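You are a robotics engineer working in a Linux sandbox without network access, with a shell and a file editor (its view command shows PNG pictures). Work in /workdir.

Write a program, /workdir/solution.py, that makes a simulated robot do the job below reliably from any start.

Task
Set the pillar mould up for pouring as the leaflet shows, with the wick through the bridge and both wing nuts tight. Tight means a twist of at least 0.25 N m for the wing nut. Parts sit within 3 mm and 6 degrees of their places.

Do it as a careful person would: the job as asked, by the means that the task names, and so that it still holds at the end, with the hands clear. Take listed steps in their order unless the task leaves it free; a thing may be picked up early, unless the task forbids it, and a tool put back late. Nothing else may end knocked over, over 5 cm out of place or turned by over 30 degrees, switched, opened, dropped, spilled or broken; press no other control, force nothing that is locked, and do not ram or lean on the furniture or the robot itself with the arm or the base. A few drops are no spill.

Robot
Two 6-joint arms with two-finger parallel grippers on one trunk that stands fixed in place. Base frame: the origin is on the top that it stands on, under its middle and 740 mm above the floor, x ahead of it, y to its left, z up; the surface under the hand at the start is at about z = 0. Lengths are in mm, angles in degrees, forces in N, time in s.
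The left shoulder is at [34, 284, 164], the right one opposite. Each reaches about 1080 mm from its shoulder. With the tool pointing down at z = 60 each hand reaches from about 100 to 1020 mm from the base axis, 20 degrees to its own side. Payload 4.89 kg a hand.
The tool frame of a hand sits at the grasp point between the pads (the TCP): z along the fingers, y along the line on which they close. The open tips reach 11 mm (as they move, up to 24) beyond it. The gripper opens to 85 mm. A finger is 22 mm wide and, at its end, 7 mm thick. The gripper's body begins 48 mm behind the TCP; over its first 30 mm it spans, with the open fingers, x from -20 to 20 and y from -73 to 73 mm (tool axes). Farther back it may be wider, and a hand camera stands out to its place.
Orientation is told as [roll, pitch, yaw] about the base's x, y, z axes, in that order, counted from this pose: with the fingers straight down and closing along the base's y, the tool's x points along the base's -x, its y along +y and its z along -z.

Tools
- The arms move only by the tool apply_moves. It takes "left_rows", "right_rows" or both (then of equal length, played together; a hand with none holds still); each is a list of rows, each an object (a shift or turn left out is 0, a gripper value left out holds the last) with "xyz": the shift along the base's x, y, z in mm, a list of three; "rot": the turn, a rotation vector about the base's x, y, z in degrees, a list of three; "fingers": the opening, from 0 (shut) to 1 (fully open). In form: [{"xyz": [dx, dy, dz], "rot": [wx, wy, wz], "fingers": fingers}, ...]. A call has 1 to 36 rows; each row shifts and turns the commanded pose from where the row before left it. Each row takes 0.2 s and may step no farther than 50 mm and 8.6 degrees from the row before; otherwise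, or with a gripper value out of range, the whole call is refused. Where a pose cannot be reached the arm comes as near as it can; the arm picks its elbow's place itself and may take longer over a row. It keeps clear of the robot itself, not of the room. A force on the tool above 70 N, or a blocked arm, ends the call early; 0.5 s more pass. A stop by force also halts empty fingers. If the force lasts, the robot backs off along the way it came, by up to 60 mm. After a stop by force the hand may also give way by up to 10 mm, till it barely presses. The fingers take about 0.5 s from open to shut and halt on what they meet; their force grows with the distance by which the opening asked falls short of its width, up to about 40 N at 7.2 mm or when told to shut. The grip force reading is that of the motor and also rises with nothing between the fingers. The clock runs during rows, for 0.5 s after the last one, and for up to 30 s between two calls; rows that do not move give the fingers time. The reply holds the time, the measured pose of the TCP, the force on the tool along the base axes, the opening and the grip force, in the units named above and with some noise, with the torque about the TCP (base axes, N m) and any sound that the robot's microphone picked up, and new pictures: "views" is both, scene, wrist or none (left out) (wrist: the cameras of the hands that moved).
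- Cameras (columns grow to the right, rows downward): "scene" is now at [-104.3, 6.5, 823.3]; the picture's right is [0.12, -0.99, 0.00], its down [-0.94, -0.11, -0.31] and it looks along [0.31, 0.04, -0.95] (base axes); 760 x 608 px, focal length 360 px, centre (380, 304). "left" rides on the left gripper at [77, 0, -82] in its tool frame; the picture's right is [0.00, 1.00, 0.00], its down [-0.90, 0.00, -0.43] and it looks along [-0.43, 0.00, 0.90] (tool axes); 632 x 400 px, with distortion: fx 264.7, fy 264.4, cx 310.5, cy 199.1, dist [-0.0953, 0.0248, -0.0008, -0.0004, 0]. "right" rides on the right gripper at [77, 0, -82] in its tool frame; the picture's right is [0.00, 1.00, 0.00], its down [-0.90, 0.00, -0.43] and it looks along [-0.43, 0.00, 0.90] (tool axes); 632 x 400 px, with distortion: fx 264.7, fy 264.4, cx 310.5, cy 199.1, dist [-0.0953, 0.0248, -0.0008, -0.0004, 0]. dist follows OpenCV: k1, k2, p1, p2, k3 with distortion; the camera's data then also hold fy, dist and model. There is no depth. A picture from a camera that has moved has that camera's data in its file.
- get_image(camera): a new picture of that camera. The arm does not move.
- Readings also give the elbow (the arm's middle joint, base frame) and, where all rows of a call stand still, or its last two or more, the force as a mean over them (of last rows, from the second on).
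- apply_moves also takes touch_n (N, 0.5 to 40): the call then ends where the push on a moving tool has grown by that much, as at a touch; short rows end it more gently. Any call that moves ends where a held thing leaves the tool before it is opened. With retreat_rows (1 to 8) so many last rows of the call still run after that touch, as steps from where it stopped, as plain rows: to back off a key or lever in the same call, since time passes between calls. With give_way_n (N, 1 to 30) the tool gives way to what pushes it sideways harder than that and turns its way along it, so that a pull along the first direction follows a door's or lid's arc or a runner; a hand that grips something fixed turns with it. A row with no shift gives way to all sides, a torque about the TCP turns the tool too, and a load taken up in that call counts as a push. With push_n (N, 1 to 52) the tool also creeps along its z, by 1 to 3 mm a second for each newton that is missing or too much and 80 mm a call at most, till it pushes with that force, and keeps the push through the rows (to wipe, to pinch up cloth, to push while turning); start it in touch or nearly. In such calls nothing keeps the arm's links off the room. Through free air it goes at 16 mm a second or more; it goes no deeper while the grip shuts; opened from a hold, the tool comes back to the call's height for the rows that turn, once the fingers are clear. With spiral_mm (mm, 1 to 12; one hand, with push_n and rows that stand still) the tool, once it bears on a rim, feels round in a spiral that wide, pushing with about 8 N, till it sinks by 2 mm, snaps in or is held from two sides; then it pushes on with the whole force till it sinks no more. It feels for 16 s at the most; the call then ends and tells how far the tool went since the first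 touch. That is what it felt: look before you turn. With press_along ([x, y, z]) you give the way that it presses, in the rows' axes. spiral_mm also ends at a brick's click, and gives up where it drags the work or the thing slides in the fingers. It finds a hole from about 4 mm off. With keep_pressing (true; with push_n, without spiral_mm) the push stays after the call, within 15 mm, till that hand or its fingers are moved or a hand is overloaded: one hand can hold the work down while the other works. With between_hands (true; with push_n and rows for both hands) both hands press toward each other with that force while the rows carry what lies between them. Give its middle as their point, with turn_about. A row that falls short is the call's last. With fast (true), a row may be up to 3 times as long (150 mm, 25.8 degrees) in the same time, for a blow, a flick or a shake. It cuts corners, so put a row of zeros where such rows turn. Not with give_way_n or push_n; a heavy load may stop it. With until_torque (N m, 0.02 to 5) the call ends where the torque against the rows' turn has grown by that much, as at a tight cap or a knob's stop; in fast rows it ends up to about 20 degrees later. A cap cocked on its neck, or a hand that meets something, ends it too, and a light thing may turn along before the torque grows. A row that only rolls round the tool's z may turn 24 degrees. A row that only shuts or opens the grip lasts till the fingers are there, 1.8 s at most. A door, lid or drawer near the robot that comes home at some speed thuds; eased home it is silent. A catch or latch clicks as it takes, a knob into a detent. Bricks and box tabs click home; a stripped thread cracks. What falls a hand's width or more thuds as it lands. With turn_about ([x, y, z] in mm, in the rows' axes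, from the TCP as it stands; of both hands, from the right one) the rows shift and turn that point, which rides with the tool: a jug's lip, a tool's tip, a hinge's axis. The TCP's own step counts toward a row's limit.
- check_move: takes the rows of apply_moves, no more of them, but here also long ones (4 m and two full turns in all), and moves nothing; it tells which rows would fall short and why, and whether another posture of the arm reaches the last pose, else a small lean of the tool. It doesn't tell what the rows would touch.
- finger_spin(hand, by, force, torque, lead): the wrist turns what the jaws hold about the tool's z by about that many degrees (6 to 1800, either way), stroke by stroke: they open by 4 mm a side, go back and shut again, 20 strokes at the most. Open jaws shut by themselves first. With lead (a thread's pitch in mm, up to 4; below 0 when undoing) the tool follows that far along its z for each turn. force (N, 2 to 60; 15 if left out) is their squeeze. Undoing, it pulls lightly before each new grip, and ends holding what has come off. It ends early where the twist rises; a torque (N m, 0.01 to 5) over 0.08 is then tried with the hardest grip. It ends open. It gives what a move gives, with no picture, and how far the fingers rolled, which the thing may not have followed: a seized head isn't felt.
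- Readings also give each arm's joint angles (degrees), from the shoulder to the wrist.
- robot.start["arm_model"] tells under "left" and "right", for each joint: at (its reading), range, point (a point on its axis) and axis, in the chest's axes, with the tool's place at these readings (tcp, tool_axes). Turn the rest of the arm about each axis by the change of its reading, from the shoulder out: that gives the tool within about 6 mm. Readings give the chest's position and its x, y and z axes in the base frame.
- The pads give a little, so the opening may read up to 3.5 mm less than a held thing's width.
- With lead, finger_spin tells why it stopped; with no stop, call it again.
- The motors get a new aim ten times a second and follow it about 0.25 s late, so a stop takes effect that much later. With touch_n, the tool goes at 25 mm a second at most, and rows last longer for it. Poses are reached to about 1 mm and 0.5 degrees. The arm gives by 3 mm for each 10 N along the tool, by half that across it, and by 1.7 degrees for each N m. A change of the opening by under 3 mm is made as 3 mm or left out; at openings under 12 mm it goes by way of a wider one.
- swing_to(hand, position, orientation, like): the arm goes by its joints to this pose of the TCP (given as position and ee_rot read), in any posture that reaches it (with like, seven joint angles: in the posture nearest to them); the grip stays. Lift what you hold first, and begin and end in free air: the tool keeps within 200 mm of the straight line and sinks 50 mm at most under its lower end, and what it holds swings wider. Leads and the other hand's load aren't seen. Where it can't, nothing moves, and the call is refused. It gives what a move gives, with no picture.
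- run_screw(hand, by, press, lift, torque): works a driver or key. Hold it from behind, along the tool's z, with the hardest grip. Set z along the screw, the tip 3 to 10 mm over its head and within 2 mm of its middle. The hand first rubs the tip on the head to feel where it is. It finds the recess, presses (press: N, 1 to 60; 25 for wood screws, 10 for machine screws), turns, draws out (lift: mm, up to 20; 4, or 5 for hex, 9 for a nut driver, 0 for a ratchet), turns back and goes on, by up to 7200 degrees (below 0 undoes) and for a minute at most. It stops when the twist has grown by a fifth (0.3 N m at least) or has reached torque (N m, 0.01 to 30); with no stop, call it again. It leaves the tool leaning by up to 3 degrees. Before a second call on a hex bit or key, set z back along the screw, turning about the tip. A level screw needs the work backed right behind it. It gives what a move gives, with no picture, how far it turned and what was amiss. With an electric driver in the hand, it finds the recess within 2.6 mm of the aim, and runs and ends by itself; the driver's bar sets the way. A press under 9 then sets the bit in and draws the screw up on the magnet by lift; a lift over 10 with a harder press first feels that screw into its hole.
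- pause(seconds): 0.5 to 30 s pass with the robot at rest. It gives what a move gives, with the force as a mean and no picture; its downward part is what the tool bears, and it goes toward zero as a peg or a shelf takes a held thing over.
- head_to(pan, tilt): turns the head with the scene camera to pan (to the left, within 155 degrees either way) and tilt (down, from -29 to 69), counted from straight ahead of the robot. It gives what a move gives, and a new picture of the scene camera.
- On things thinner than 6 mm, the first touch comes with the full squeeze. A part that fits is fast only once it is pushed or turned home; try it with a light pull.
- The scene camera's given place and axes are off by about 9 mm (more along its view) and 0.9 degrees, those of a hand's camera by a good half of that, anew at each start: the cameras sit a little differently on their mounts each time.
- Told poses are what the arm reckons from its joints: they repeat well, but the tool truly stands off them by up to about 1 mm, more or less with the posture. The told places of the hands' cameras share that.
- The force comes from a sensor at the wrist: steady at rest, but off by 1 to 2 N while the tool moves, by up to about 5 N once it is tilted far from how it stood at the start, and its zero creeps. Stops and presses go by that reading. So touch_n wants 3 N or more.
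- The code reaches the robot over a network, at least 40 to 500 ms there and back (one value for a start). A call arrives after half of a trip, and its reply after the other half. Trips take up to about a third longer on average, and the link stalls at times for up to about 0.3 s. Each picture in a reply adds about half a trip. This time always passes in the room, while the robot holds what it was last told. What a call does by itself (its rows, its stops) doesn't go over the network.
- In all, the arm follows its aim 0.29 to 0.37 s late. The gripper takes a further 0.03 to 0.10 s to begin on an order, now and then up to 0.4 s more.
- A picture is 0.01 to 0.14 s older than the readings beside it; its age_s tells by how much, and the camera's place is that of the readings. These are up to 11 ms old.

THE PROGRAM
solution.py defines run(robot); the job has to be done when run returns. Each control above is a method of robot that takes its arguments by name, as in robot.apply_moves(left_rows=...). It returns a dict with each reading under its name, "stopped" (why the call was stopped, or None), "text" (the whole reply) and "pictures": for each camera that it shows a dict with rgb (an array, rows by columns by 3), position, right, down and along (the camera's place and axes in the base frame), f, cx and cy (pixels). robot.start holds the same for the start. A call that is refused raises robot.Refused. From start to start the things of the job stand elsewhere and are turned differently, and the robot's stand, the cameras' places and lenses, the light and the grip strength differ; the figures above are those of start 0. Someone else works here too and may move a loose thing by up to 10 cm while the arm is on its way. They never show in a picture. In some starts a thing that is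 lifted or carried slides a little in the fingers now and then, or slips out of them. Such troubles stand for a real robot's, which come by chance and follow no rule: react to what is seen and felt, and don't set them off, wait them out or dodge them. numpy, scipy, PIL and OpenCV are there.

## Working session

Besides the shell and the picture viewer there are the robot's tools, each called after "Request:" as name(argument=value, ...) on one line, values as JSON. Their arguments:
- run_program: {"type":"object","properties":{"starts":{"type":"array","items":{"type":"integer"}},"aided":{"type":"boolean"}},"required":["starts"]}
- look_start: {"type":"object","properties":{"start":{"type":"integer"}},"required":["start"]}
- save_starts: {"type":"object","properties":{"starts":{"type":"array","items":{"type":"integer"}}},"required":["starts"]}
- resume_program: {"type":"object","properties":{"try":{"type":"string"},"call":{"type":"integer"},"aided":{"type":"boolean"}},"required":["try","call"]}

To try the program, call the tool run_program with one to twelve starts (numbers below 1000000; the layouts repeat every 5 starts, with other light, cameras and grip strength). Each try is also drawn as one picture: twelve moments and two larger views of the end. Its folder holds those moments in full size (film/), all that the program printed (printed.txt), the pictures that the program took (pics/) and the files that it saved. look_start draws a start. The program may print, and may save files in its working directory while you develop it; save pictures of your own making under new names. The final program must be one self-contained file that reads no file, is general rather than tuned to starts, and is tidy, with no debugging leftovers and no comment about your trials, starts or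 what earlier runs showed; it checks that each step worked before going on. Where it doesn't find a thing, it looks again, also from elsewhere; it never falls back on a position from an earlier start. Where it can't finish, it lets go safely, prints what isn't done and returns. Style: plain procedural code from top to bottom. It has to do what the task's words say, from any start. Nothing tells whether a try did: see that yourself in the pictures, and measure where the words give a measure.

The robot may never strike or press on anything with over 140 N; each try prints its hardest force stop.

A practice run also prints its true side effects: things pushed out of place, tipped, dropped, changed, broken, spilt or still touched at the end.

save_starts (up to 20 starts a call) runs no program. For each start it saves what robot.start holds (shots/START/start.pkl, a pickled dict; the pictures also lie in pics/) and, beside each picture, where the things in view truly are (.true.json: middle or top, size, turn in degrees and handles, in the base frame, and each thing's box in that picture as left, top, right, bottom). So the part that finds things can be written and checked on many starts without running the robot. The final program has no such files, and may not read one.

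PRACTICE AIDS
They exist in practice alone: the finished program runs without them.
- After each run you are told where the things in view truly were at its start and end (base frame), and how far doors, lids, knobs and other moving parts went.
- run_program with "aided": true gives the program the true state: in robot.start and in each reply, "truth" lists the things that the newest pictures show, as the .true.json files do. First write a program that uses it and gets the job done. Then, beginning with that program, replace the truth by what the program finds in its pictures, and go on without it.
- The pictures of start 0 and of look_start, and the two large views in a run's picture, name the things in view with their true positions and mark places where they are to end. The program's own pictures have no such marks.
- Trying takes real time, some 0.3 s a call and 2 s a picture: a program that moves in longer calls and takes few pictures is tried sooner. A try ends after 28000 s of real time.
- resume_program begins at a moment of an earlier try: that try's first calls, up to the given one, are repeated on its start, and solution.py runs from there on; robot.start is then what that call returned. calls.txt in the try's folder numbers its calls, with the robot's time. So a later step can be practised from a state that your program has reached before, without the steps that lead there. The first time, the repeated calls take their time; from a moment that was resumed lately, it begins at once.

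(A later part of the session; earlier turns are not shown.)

View /workdir/tmp/m.png

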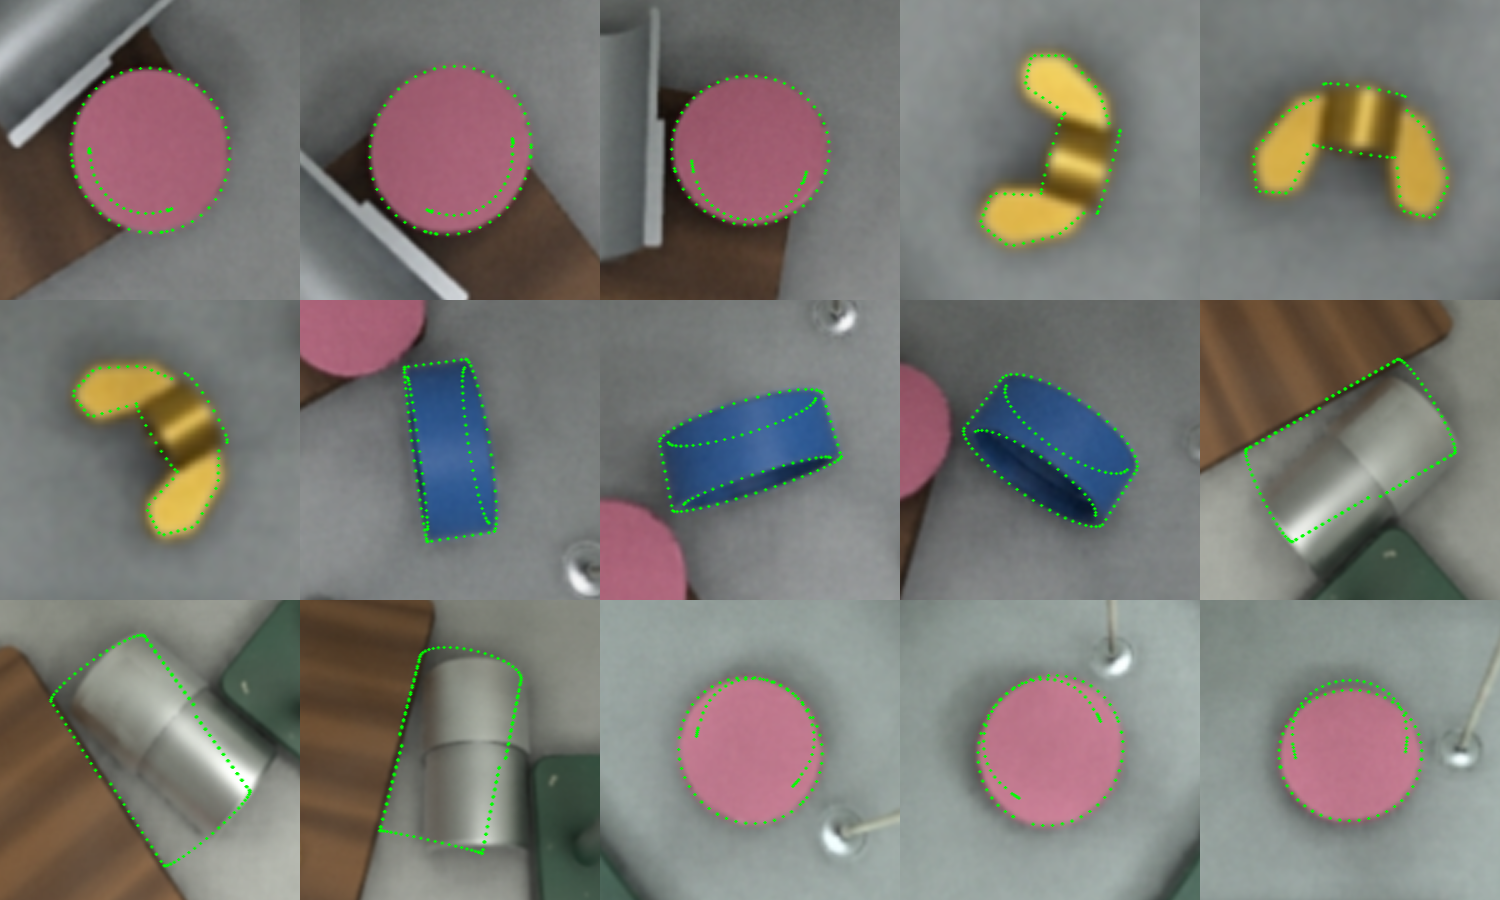

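```bash
cd /workdir; ls; ls dev; wc -l dev/p1.py dev/p2.py dev/tail.py; cat dev/p1.py
```

```text
__pycache__
dev
pics
runs
shots
solution.py
start0
tmp
a1.py
a2.py
a3.py
a4.py
a5.py
a6.py
a7.py
a8.py
a9.py
ba.py
base.py
big.py
crop.py
d2.py
data.py
ed.py
eyes.pkl
geo.py
held.py
lib0.py
miss.py
mk.sh
mont.py
p1.py
p1_v2.py
p2.py
p2_old.py
p2_v2.py
res.py
t1.py
t10.py
t11.py
t12.py
t13.py
t14.py
t2.py
t20.py
t21.py
t22.py
t23.py
t24.py
t3.py
t4.py
t5.py
t6.py
t7.py
t8.py
t9.py
tail.py
v1.py
x1.py
x2.py
x3.py
  464 dev/p1.py
  604 dev/p2.py
   56 dev/tail.py
 1124 total
"""Sets the pillar mould up for pouring: seal, wick, two shells, band, collar, bridge, two wing nuts.

A pose is a 4 x 4 matrix in the base frame (mm, degrees). A part's frame sits at the middle of its foot.
A hand's frame sits at the TCP and lies like the base frame while the fingers point down and close along y.
"""
from collections import Counter
from contextlib import suppress

import cv2
import numpy as np
from scipy import ndimage
from scipy.optimize import least_squares
from scipy.sparse import csr_matrix
from scipy.sparse.csgraph import dijkstra
from scipy.spatial.transform import Rotation

SIDE = {'left': 1, 'right': -1}
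state = {}


# ---------------------------------------------------------------- frames

def frame(place=(0, 0, 0), turn=(0, 0, 0)):
    pose = np.eye(4)
    pose[:3, :3] = Rotation.from_rotvec(turn, degrees=True).as_matrix()
    pose[:3, 3] = place
    return pose


def spot(x, y, z, yaw=0.0):
    return frame((x, y, z), (0, 0, yaw))


def inv(pose):
    return np.linalg.inv(pose)


def carry(pose, points):
    return points @ pose[:3, :3].T + pose[:3, 3]


def heading(pose):
    return np.degrees(np.arctan2(-pose[0, 1], pose[1, 1]))


def rotvec(pose):
    return Rotation.from_matrix(pose[:3, :3]).as_rotvec(degrees=True)


def apart(a, b):
    return np.linalg.norm(a[:2, 3] - b[:2, 3])


def wrap(angle, span=360):
    return (angle + span / 2) % span - span / 2


# ---------------------------------------------------------------- shapes
# An edge point is a row: place, tangent, normal of the wall beside it, and when it shows as an edge.

TOP, FOOT, RIM, FLANK = range(4)


def arc(radius, z, mode, wall=1, x=0, span=(0, 360), n=48):
    a = np.radians(span[0] + (np.arange(n) + 0.5) / n * (span[1] - span[0]))
    c, s, o = np.cos(a), np.sin(a), np.zeros(n)
    return np.c_[x + radius * c, radius * s, o + z, -s, c, o, wall * c, wall * s, o, o + mode]


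def straight(start, end, normal, mode, n):
    d = np.subtract(end, start)
    return np.array([[*(start + d * (i + 0.5) / n), *(d / np.linalg.norm(d)), *normal, mode] for i in range(n)])


def oblong(a, b, z, corner, mode):
    return np.vstack([straight((corner - a, s * b, z), (a - corner, s * b, z), (0, s, 0), mode, 30) for s in (1, -1)]
                     + [straight((s * a, corner - b, z), (s * a, b - corner, z), (s, 0, 0), mode, 30 * b // a + 2)
                        for s in (1, -1)])


def flanks(radius, low, high, n, span=(0, 360)):
    return np.vstack([straight((radius * c, radius * s, low), (radius * c, radius * s, high), (c, s, 0), FLANK, n)
                      for c, s in arc(1, 0, RIM, span=span, n=round((span[1] - span[0]) / 10))[:, :2]])


def barrel(radius, low, high):
    return np.vstack([arc(radius, high, TOP), arc(radius, low, FOOT), flanks(radius, low, high, 1 + int(high - low) // 3)])


def drum(radius, low, high, x=0, span=(0, 360)):
    return np.vstack([arc(radius, z, TOP, 1, x, span, 16)[:, :3] for z in (low, high)])


def brick(xs, ys, zs):
    return np.array([(x, y, z) for x in xs for y in ys for z in zs], float)


def shape(edges, paint, colour, bulk, hides=(), yaws=(0,), floors=(12, 0), leeway=(0.13, 0.18, 0.8), enough=0.5):
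    """paint: points that show the colour; bulk: convex lumps that make up the part; hides: those that hide its edges."""
    return {'edges': np.vstack(edges), 'paint': paint[:, :3], 'colour': colour, 'bulk': list(bulk),
            'hides': list(hides), 'yaws': yaws, 'floors': floors, 'leeway': leeway, 'enough': enough}


POST_X = 56
HALF = (-88, 88)
POSTS = [drum(r, low, high, x) for x in (POST_X, -POST_X) for r, low, high in ((7.5, 12, 121), (4, 121, 142))]
WING = ((8, 2), (14, 6), (18.5, 14), (16.5, 20.5), (10.5, 20), (8.3, 12))
PLATE = oblong(78, 46, 12, 10, TOP)
SHAPES = {
    'stand': shape([PLATE, arc(29.4, 24.5, RIM, -1)]
                   + [arc(r, z, RIM, 1, x, n=n) for x in (POST_X, -POST_X) for r, z, n in ((7.5, 121, 24), (3, 142, 12))],
                   brick((-66, -40, 40, 66), (-38, -22, 22, 38), [12]), (-0.24, -0.12, -0.55),
                   POSTS + [brick((-78, 0, 78), (-46, 46), (0, 12)), drum(33, 12, 25)], POSTS, range(-180, 0, 4), [0]),
    'seal': shape([arc(20.5, 20.6, RIM), arc(12.3, 20.6, RIM, -1, n=32), arc(27.4, 2.5, RIM)],
                  arc(16.5, 20.6, RIM, n=12), (0.52, 0.19, -0.2),
                  [drum(21.5, 3, 21), drum(27.3, 0, 3)], [drum(20.7, 3, 15)]),
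    'wick': shape([arc(10, 0.5, RIM, n=24), flanks(1.5, 20, 105, 14)],
                  np.vstack([arc(6, 0.5, RIM, n=8)[:, :3], brick([0], [0], (40, 60, 80, 100))]), (0.02, -0.02, -0.1),
                  [drum(10, 0, 2), drum(1.5, 2, 107)]),
    'shell': shape([arc(21.9, 89.6, RIM, -1, span=HALF, n=28), arc(25, 88.5, RIM, span=HALF, n=28),
                    arc(27.3, 43.5, FOOT, span=HALF, n=24)]
                   + [straight((0, s * 25, 48), (0, s * 25, 88), (0, s, 0), FOOT, 10) for s in (1, -1)]
                   + [straight((0, s * 22.4, 89), (0, s * 24.6, 89), (-1, 0, 0), RIM, 2) for s in (1, -1)],
                   arc(23.4, 89.6, RIM, span=HALF, n=16), (0.03, 0.0, -0.15),
                   [drum(25, 44, 90, span=(-96, 96)), drum(27.3, 0, 44, span=(-96, 96))], yaws=range(-180, 180, 10)),
    'band': shape([arc(29, 15.6, TOP), arc(29.1, 0, FOOT), arc(25.4, 14.8, TOP, -1), arc(25.3, 1.2, FOOT, -1)],
                  arc(27.2, 15.6, RIM, n=24), (0.5, -0.55, -0.35), [drum(29, 0, 16)], leeway=(0.15, 0.22, 1.0), enough=0.45),
    'collar': shape([arc(29, 21.5, TOP), arc(29.1, 0, FOOT), arc(26.2, 21.5, TOP, -1), arc(21.9, 8, FOOT, -1)],
                    arc(27.2, 21.5, RIM, n=24), (-0.32, 0.36, -0.35), [drum(29, 0, 22)], leeway=(0.2, 0.2, 1.0)),
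    'bridge': shape([oblong(70, 9, 7.4, 4, TOP), oblong(70, 9, 0, 4, FOOT), arc(2.4, 7.8, RIM, -1, n=8)]
                    + [arc(4.6, 7.8, RIM, -1, x, n=12) for x in (POST_X, -POST_X)],
                    brick((-65, -45, -25, -10, 10, 25, 45, 65), (-4, 4), [7.4]), (0.0, 0.03, -0.85),
                    [brick(range(-70, 71, 14), (-9, 9), (0, 8))], yaws=range(-180, 0, 4), floors=(20, 12, 0),
                    leeway=(0.13, 0.18, 0.45), enough=0.55),
    'nut': shape([arc(r, z, mode, wall, span=(a + 25, a + 155), n=10) for a in (0, 180)
                  for r, z, mode, wall in ((7.8, 11, TOP, 1), (7.9, 0, FOOT, 1), (4.3, 11, RIM, -1))]
                 + [straight((s * a[0], t * 1.9, a[1]), (s * b[0], t * 1.9, b[1]), (0, t, 0), RIM, 4)
                    for s in (1, -1) for t in (1, -1) for a, b in (((8.5, 12.5), (10, 18.5)), ((10.5, 19.5), (16, 20)))],
                 np.vstack([arc(6, 11, RIM, n=8)[:, :3], brick((-15, -13, -11, 11, 13, 15), [0], [20])]), (0.2, -0.68, -0.3),
                 [drum(8, 0, 11), brick((-18.5, 18.5), (-2, 2), (8, 21))], yaws=range(-180, 0, 10),
                 leeway=(0.15, 0.27, 1.2), enough=0.33),
}


def fallen_shape(kind, edges, paint, turns, step):
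    """The shape as it shows from any side. turns: the ways that it may come to rest; step: that of the yaws to try."""
    model = SHAPES[kind]
    corners, rests = np.vstack(model['bulk']), []
    middle = (corners.min(axis=0) + corners.max(axis=0)) / 2
    for turn in [(0, 0, 0), *turns]:
        rest = frame(turn=turn) @ frame(-middle)
        rest[2, 3] -= carry(rest, corners)[:, 2].min()
        rests += [rest, spot(0, 0, 0, 180) @ rest]
    return dict(model, edges=np.vstack(edges), paint=paint[:, :3], hides=[], yaws=range(0, 180, step), rests=rests, middle=middle)


def pitches(*angles):
    return [(0, angle, 0) for angle in angles]


SHAPES.update({
    'fallen seal': fallen_shape('seal', [barrel(27.3, 0, 2.8), arc(20.5, 20.6, TOP), flanks(21, 5, 19, 5)],
                                arc(17, 10, RIM, n=12), pitches(20, 45, 72, 108, 155, 180), 15),
    'fallen wick': fallen_shape('wick', [arc(10, 0.5, RIM, n=24), flanks(1.5, 8, 105, 24)],
                                brick([0], [0], range(10, 105, 8)), pitches(25, 55, 80, 90, 100), 3),
    'fallen shell': fallen_shape('shell', [arc(25, 90, RIM, span=HALF, n=24), arc(27.3, 0, RIM, span=HALF, n=24),
                                           flanks(25, 46, 90, 12, HALF), flanks(27.3, 0, 44, 12, HALF)]
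                                 + [straight((0, s * r, low), (0, s * r, low + 44), (0, s, 0), RIM, 12)
                                    for s in (1, -1) for r, low in ((27.3, 0), (25, 46))],
                                 np.vstack([arc(23.4, z, RIM, span=(-70, 70), n=5) for z in (15, 45, 75)]),
                                 pitches(-98, -88, -80, 80, 92, 98), 5),
    'fallen band': fallen_shape('band', [barrel(29, 0, 16), arc(25.4, 15.5, TOP, -1), arc(25.4, 0.5, FOOT, -1)],
                                arc(27.2, 8, RIM, n=24), pitches(18, 40, 65, 90), 15),
    'fallen collar': fallen_shape('collar', [barrel(29, 0, 22), arc(26.2, 21.5, TOP, -1), arc(25.3, 0.5, FOOT, -1)],
                                  arc(27.2, 11, RIM, n=24), pitches(18, 40, 65, 90), 15),
    'fallen bridge': fallen_shape('bridge', [SHAPES['bridge']['edges']], brick(range(-45, 46, 18), (-4, 4), [4]),
                                  pitches(8, 20, 40, 60) + [(30, 0, 0), (90, 0, 0)], 4),
    'fallen nut': fallen_shape('nut', [arc(7.9, 0, FOOT, n=24), arc(7.8, 11, TOP, n=24)]
                               + [straight((s * a[0], 0, a[1]), (s * b[0], 0, b[1]), (0, 1, 0), RIM, 5)
                                  for s in (1, -1) for a, b in zip(WING, WING[1:])],
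                               np.vstack([brick((-13, 13), [0], (10, 13, 16)), brick((-4, 4), (-5, 5), [5])]),
                               [(35, 0, 0), (75, 0, 0), (105, 0, 0), (0, 30, 0), (0, 180, 0)], 10),
})


def bulk(kind, pose):
    return [carry(pose, lump) for lump in SHAPES[kind]['bulk']]


def height(lumps):
    return max(lump[:, 2].max() for lump in lumps)


def tip_reach(opening):
    return np.interp(opening, [0, 17, 43, 58, 85], [23.7, 24.1, 21.9, 19.0, 10.8])


def finger_lumps(opening):
    y, tip = opening / 2, -tip_reach(opening)
    lumps = [brick((-38, 20), (-45, 45), (58, 80))]
    for s in (1, -1):
        lumps += [brick((-11, 11), (s * y, s * (y + 8)), (tip, tip + 38)),
                  np.vstack([brick((-9, 9), (s * (y + 7), s * (y + 14)), [tip + 4]),
                             brick((-15, 15), (s * y, s * (y + 20)), [tip + 38])]),
                  np.vstack([brick((-20, 20), (s * (y - 2), s * (y + 32)), [tip + 38]),
                             brick((-20, 20), (s * 2, s * 76), [70])])]
    return lumps


def hand_lumps(opening):
    return finger_lumps(opening) + [brick((-102, 54), (-30, 30), (80, 120))]


# ---------------------------------------------------------------- pictures

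def make_view(picture, hand, pose, opening):
    lens = np.array([[picture['f'], 0, picture['cx']], [0, picture['fy'], picture['cy']], [0, 0, 1]])
    rgb = cv2.undistort(np.asarray(picture['rgb'], np.float32), lens, np.array(picture['dist'], float))
    axes = Rotation.from_matrix(np.array([picture['right'], picture['down'], picture['along']]).T)
    return {'rgb': cv2.GaussianBlur(rgb, (0, 0), 0.6), 'lens': lens, 'hand': hand, 'pose': pose, 'opening': opening,
            'told': frame(picture['position'], axes.as_rotvec(degrees=True))}


def camera(view):
    return view['told'] @ state['eye'][view['hand']]


def project(view, points, seat=None):
    q = carry(inv(camera(view) if seat is None else seat), points)
    return q[:, :2] / np.maximum(q[:, 2:], 1) * view['lens'].diagonal()[:2] + view['lens'][:2, 2]


def sample(image, pixels):
    pixels = np.float32(pixels)
    return cv2.remap(image, pixels[..., 0], pixels[..., 1], cv2.INTER_LINEAR)


def hue(rgb):
    """Red and blue against green, and brightness, all as logarithms."""
    c = np.log(rgb + 8)
    return np.stack([c[..., 0] - c[..., 1], c[..., 2] - c[..., 1], c.mean(axis=-1)], axis=-1)


def white_of(view):
    colours = hue(view['rgb'][::4, ::4]).reshape(-1, 3)
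    pale = (colours[:, 2] > np.median(colours[:, 2])) & (np.hypot(colours[:, 0], colours[:, 1]) < 0.25)
    return np.median(colours[pale], axis=0) if pale.any() else np.array([0, 0, 5.0])


def likeness(kind, rgb, hand):
    off = (hue(rgb) - state['white'][hand] - SHAPES[kind]['colour']) / SHAPES[kind]['leeway']
    return np.exp(-0.5 * np.sum(off ** 2, axis=-1))


def skyline(view, lumps):
    """For each pixel, the height of the tallest thing in the way there."""
    tops = np.full(view['rgb'].shape[:2], 1e4, np.float32)
    tops[3:-3, 3:-3] = -1e4
    lumps = [(lump[:, 2].max(), lump) for lump in lumps]
    lumps += [(1e4, carry(view['pose'], lump)) for lump in finger_lumps(view['opening'])]
    for top, lump in sorted(lumps, key=lambda pair: pair[0]):
        hull = cv2.convexHull(np.int32(np.clip(project(view, lump), -3000, 3000).round()))
        cv2.polylines(cv2.fillConvexPoly(tops, hull, float(top)), [hull], True, float(top), 3)
    return tops


def unhidden(view, tops, points):
    at = np.clip(np.int32(project(view, points) + 0.5), 0, np.array(tops.shape[::-1]) - 1)
    return tops[at[:, 1], at[:, 0]] < points[:, 2] + 2


def showing(edges, toward):
    along = np.sum(edges[:, 6:9] * toward, axis=-1)
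    facing, above, mode = along / np.linalg.norm(toward, axis=-1), toward[..., 2] > 0, edges[:, 9]
    return ((mode == RIM) | (mode == TOP) & ((facing < 0.001) == above) | (mode == FOOT) & ((facing > 0.03) == above)
            | (mode == FLANK) & (abs(along) < 0.087 * np.linalg.norm(toward[..., :2], axis=-1)))


def find_edges(view, pixels, normals, reach):
    """The picture's edge points within reach of the pixels, along the normals, and whether each is a clear one."""
    steps = np.arange(-reach - 1.5, reach + 1.6, 0.25)
    profile = sample(view['rgb'], pixels[:, None] + steps[:, None] * normals[:, None])
    slope = cv2.GaussianBlur(np.linalg.norm(profile[:, 6:] - profile[:, :-6], axis=2), (9, 1), 1.5)
    steps, middle = steps[4:-4], slope[:, 1:-1]
    peaks = np.where((middle >= slope[:, :-2]) & (middle > slope[:, 2:]), middle, 0)
    row, i = np.arange(len(pixels)), np.argmax(np.sqrt(peaks) * np.exp(-0.5 * (steps / reach) ** 2), axis=1)
    before, peak, after = slope[row, i], peaks[row, i], slope[row, i + 2]
    shift = np.clip(0.5 * (before - after) / np.minimum(before - 2 * peak + after, -1e-6), -1, 1)
    found = pixels + (steps[i] + 0.25 * shift)[:, None] * normals
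    side = normals[:, ::-1] * (1, -1)
    ends = sample(view['rgb'], np.stack([found + side, found - side], axis=1))
    return found, peak > np.maximum(5, 1.5 * np.linalg.norm(ends[:, 0] - ends[:, 1], axis=1))


def trace(edges, pose, view, tops, reach):
    """Seeks the edges of a part at this pose in the view.

    Gives the rows that were clearly found, their pixels and normals, and how many rows ought to have shown.
    """
    seen = showing(edges, (inv(pose) @ camera(view))[:3, 3] - edges[:, :3])
    seen = edges[seen & unhidden(view, tops, carry(pose, edges[:, :3]))]
    if not len(seen):
        return seen, np.zeros((0, 2)), np.zeros((0, 2)), 0
    pixels = project(view, carry(pose, seen[:, :3]))
    along = project(view, carry(pose, seen[:, :3] + 0.2 * seen[:, 3:6])) - pixels
    normals = along[:, ::-1] * (1, -1) / (np.linalg.norm(along, axis=1, keepdims=True) + 1e-9)
    found, clear = find_edges(view, pixels, normals, reach)
    return seen[clear], found[clear], normals[clear], len(seen)


def cover(kind, pose, view, others=()):
    return skyline(view, [carry(pose, lump) for lump in SHAPES[kind]['hides']] + list(others))


def outline(kind, pose, view):
    """The shape's edges, each moved to where this view shows it: the part as it looks in the grip."""
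    edges, found, _, _ = trace(SHAPES[kind]['edges'], pose, view, cover(kind, pose, view), 3)
    seat = inv(pose) @ camera(view)
    depth = carry(inv(seat), edges[:, :3])[:, 2:]
    edges[:, :3] = carry(seat, np.c_[found, np.ones(len(found))] @ inv(view['lens']).T * depth)
    edges[:, 9] = RIM
    return edges


def fit(kind, guess, views, spread, others=(), pivot=None, reaches=(4, 2.5, 1.5), eye_spread=(0,) * 6, edges=None):
    """Shifts and turns the guess about the pivot, by about spread, till the shape's edges lie on those of the views.

    With eye_spread the camera's seat on the hand is fitted too. Gives the pose and a merit from 0 to 1:
    the share of the edges that were found, times how well the colour matches.
    """
    hand = views[0]['hand']
    edges = SHAPES[kind]['edges'] if edges is None else edges
    pivot = frame(guess[:3, 3]) if pivot is None else pivot
    scale, eye = np.r_[spread, eye_spread].astype(float), state['eye'][hand]

    def unpack(x):
        d = scale.copy()
        d[scale > 0] *= x
        return pivot @ frame(d[:3], d[3:6]) @ inv(pivot) @ guess, eye @ frame(d[6:9], d[9:])

    def misses(x):
        pose, seat = unpack(x)
        return np.concatenate([np.sum((project(view, carry(pose, rows[:, :3]), view['told'] @ seat) - found) * normals, axis=1)
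                               for view, (rows, found, normals, _) in zip(views, marks)])

    def cost(x):
        r = misses(x) / (0.25 * reach)
        return np.r_[np.sign(r) * np.sqrt(np.log1p(r * r)), x]

    x, pose = np.zeros(np.count_nonzero(scale)), guess
    for reach in reaches:
        covers = [cover(kind, pose, view, others) for view in views]
        marks = [trace(edges, pose, view, tops, reach) for view, tops in zip(views, covers)]
        if sum(len(mark[0]) for mark in marks) < 8:
            return guess, 0.0
        x = least_squares(cost, x, max_nfev=20).x
        pose, state['eye'][hand] = unpack(x)
    paint = carry(pose, SHAPES[kind]['paint'])
    colours = np.concatenate([likeness(kind, sample(view['rgb'], project(view, paint)[None])[0], hand) for view in views])
    in_sight = np.concatenate([unhidden(view, tops, paint) for view, tops in zip(views, covers)])
    share = np.sum(abs(misses(x)) < 0.8) / sum(mark[3] for mark in marks)
    return pose, share * np.sqrt(colours[in_sight].mean() if in_sight.any() else np.percentile(colours, 80))


CELL = 1.5
MARGIN = 60


def plan_view(kind, views, corner, size, z):
    """The views laid onto the level z: the direction of their edges (doubled, as cosine and sine) and the colour's match."""
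    sums = np.zeros((4, size[1], size[0]), np.float32)
    for view in views:
        grid = np.array([[CELL, 0, corner[0]], [0, CELL, corner[1]], [0, 0, z], [0, 0, 1]])
        layers = np.dstack([view['rgb'], np.float32(skyline(view, []) < 0)])
        flat = cv2.warpPerspective(layers, view['lens'] @ inv(camera(view))[:3] @ grid, size,
                                   flags=cv2.INTER_LINEAR | cv2.WARP_INVERSE_MAP)
        log = np.log(flat[..., :3] + 20)
        gx, gy = (cv2.Sobel(log, -1, *order, scale=1 / 8) for order in ((1, 0), (0, 1)))
        xx, yy, xy = (cv2.GaussianBlur(np.sum(a * b, axis=2), (0, 0), 0.6) for a, b in ((gx, gx), (gy, gy), (gx, gy)))
        strength = xx + yy + 0.002
        valid = cv2.erode(np.float32(flat[..., 3] > 0.99), np.ones((3, 3)))
        sums += valid * np.array([(xx - yy) / strength, 2 * xy / strength, likeness(kind, flat[..., :3], view['hand']), valid])
    return sums[:3] / np.maximum(sums[3], 1)


def candidates(kind, views, low, high, floor, rest=np.eye(4)):
    """The likeliest poses of a part that rests on this floor with its middle between the corners low and high."""
    model, up = SHAPES[kind], rest[2, :3]
    edges = model['edges'][(abs(model['edges'][:, 3:6] @ up) < 0.7) & showing(model['edges'], up)]
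    edges = edges[::1 + len(edges) // 64]
    nx, ny = np.int32(np.subtract(high, low) / CELL)
    corner, size = np.subtract(low, MARGIN * CELL), (nx + 2 * MARGIN, ny + 2 * MARGIN)
    maps = {}

    def under(point):
        level = round(point[2] / 3)
        if level not in maps:
            maps[level] = plan_view(kind, views, corner, size, floor + 3 * level)
        i, j = np.int32(np.round(point[:2] / CELL)) + MARGIN
        return maps[level][:, j:j + ny, i:i + nx]

    best, yaws = np.zeros((2, ny, nx), np.float32)
    for yaw in model['yaws']:
        turned = spot(0, 0, 0, yaw) @ rest
        tangents = edges[:, 3:6] @ turned[:3, :3].T
        angles = np.float32(2 * np.arctan2(tangents[:, 0], -tangents[:, 1]))
        layers = [under(point) for point in carry(turned, edges[:, :3])]
        score = sum(np.cos(a) * layer[0] + np.sin(a) * layer[1] for a, layer in zip(angles, layers)) / len(edges)
        score *= sum(under(point)[2] for point in carry(turned, model['paint'])) / len(model['paint'])
        yaws[score > best] = yaw
        best = np.maximum(best, score)
    poses = []
    while best.max() > 0.08 and len(poses) < 4:
        j, i = np.unravel_index(np.argmax(best), best.shape)
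        poses.append(spot(low[0] + CELL * i, low[1] + CELL * j, floor, yaws[j, i]) @ rest)
        cv2.circle(best, (int(i), int(j)), 12, 0, -1)
    return poses


def level_spread(kind, shift, rise=0):
    return shift, shift, rise, 0, 0, 2 * shift * (len(SHAPES[kind]['yaws']) > 1)


def find(kind, views, low, high, others=()):
    """The upright parts of a kind that the views show between the corners low and high, the clearest first."""
    fits = [fit(kind, guess, views, level_spread(kind, 4), others)
            for floor in SHAPES[kind]['floors'] for guess in candidates(kind, views, low, high, floor)]
    found = []
    for pose, merit in sorted(fits, key=lambda pair: -pair[1]):
        if merit > SHAPES[kind]['enough'] and all(apart(pose, other) > 25 for other in found):
            found.append(pose)
    return found


def tilt(pose):
    return np.degrees(np.arccos(np.clip(pose[2, 2], -1, 1)))


def changed_places(kind, view, earlier):
    """Where patches of the part's colour have come since an earlier view from the same pose, the largest first."""
    old, new, near = np.log(earlier['rgb'] + 20), np.log(view['rgb'] + 20), np.ones((3, 3))
    changed = np.maximum(new - cv2.dilate(old, near), cv2.erode(old, near) - new).max(axis=2) > 0.1
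    weight = changed * likeness(kind, view['rgb'], view['hand']) * (skyline(view, []) < 0)
    patches, count = ndimage.label(cv2.dilate(np.uint8(weight > 0.3), np.ones((7, 7))))
    sizes, seat, places = ndimage.sum(weight, patches, range(1, count + 1)), camera(view), []
    for i in np.argsort(-sizes)[:np.sum(sizes > 20)]:
        row, column = ndimage.center_of_mass(weight, patches, i + 1)
        ray = seat[:3, :3] @ inv(view['lens']) @ (column, row, 1)
        places.append(seat[:2, 3] + ray[:2] * (20 - seat[2, 3]) / ray[2])
    return places


def find_any_way_up(kind, views, place, floors, others):
    """The best fitting pose and its merit for a part that rests near this place, whichever way up."""
    name = 'fallen ' + kind
    guesses = [guess for floor in floors for rest in SHAPES[name]['rests']
               for guess in candidates(name, views, place - 40, place + 40, floor, rest)[:1]]
    fits = [(frame(), 0)]
    for reaches, keep in (((6, 3), 4), ((4, 2.5, 1.5), 1)):
        fits += [fit(name, guess, views, (3, 3, 4, 8, 8, 8), others, frame(carry(guess, SHAPES[name]['middle'])), reaches)
                 for guess in guesses]
        fits = sorted(fits, key=lambda pair: -pair[1])[:keep]
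        guesses = [pose for pose, merit in fits if merit]
    return fits[0]
```

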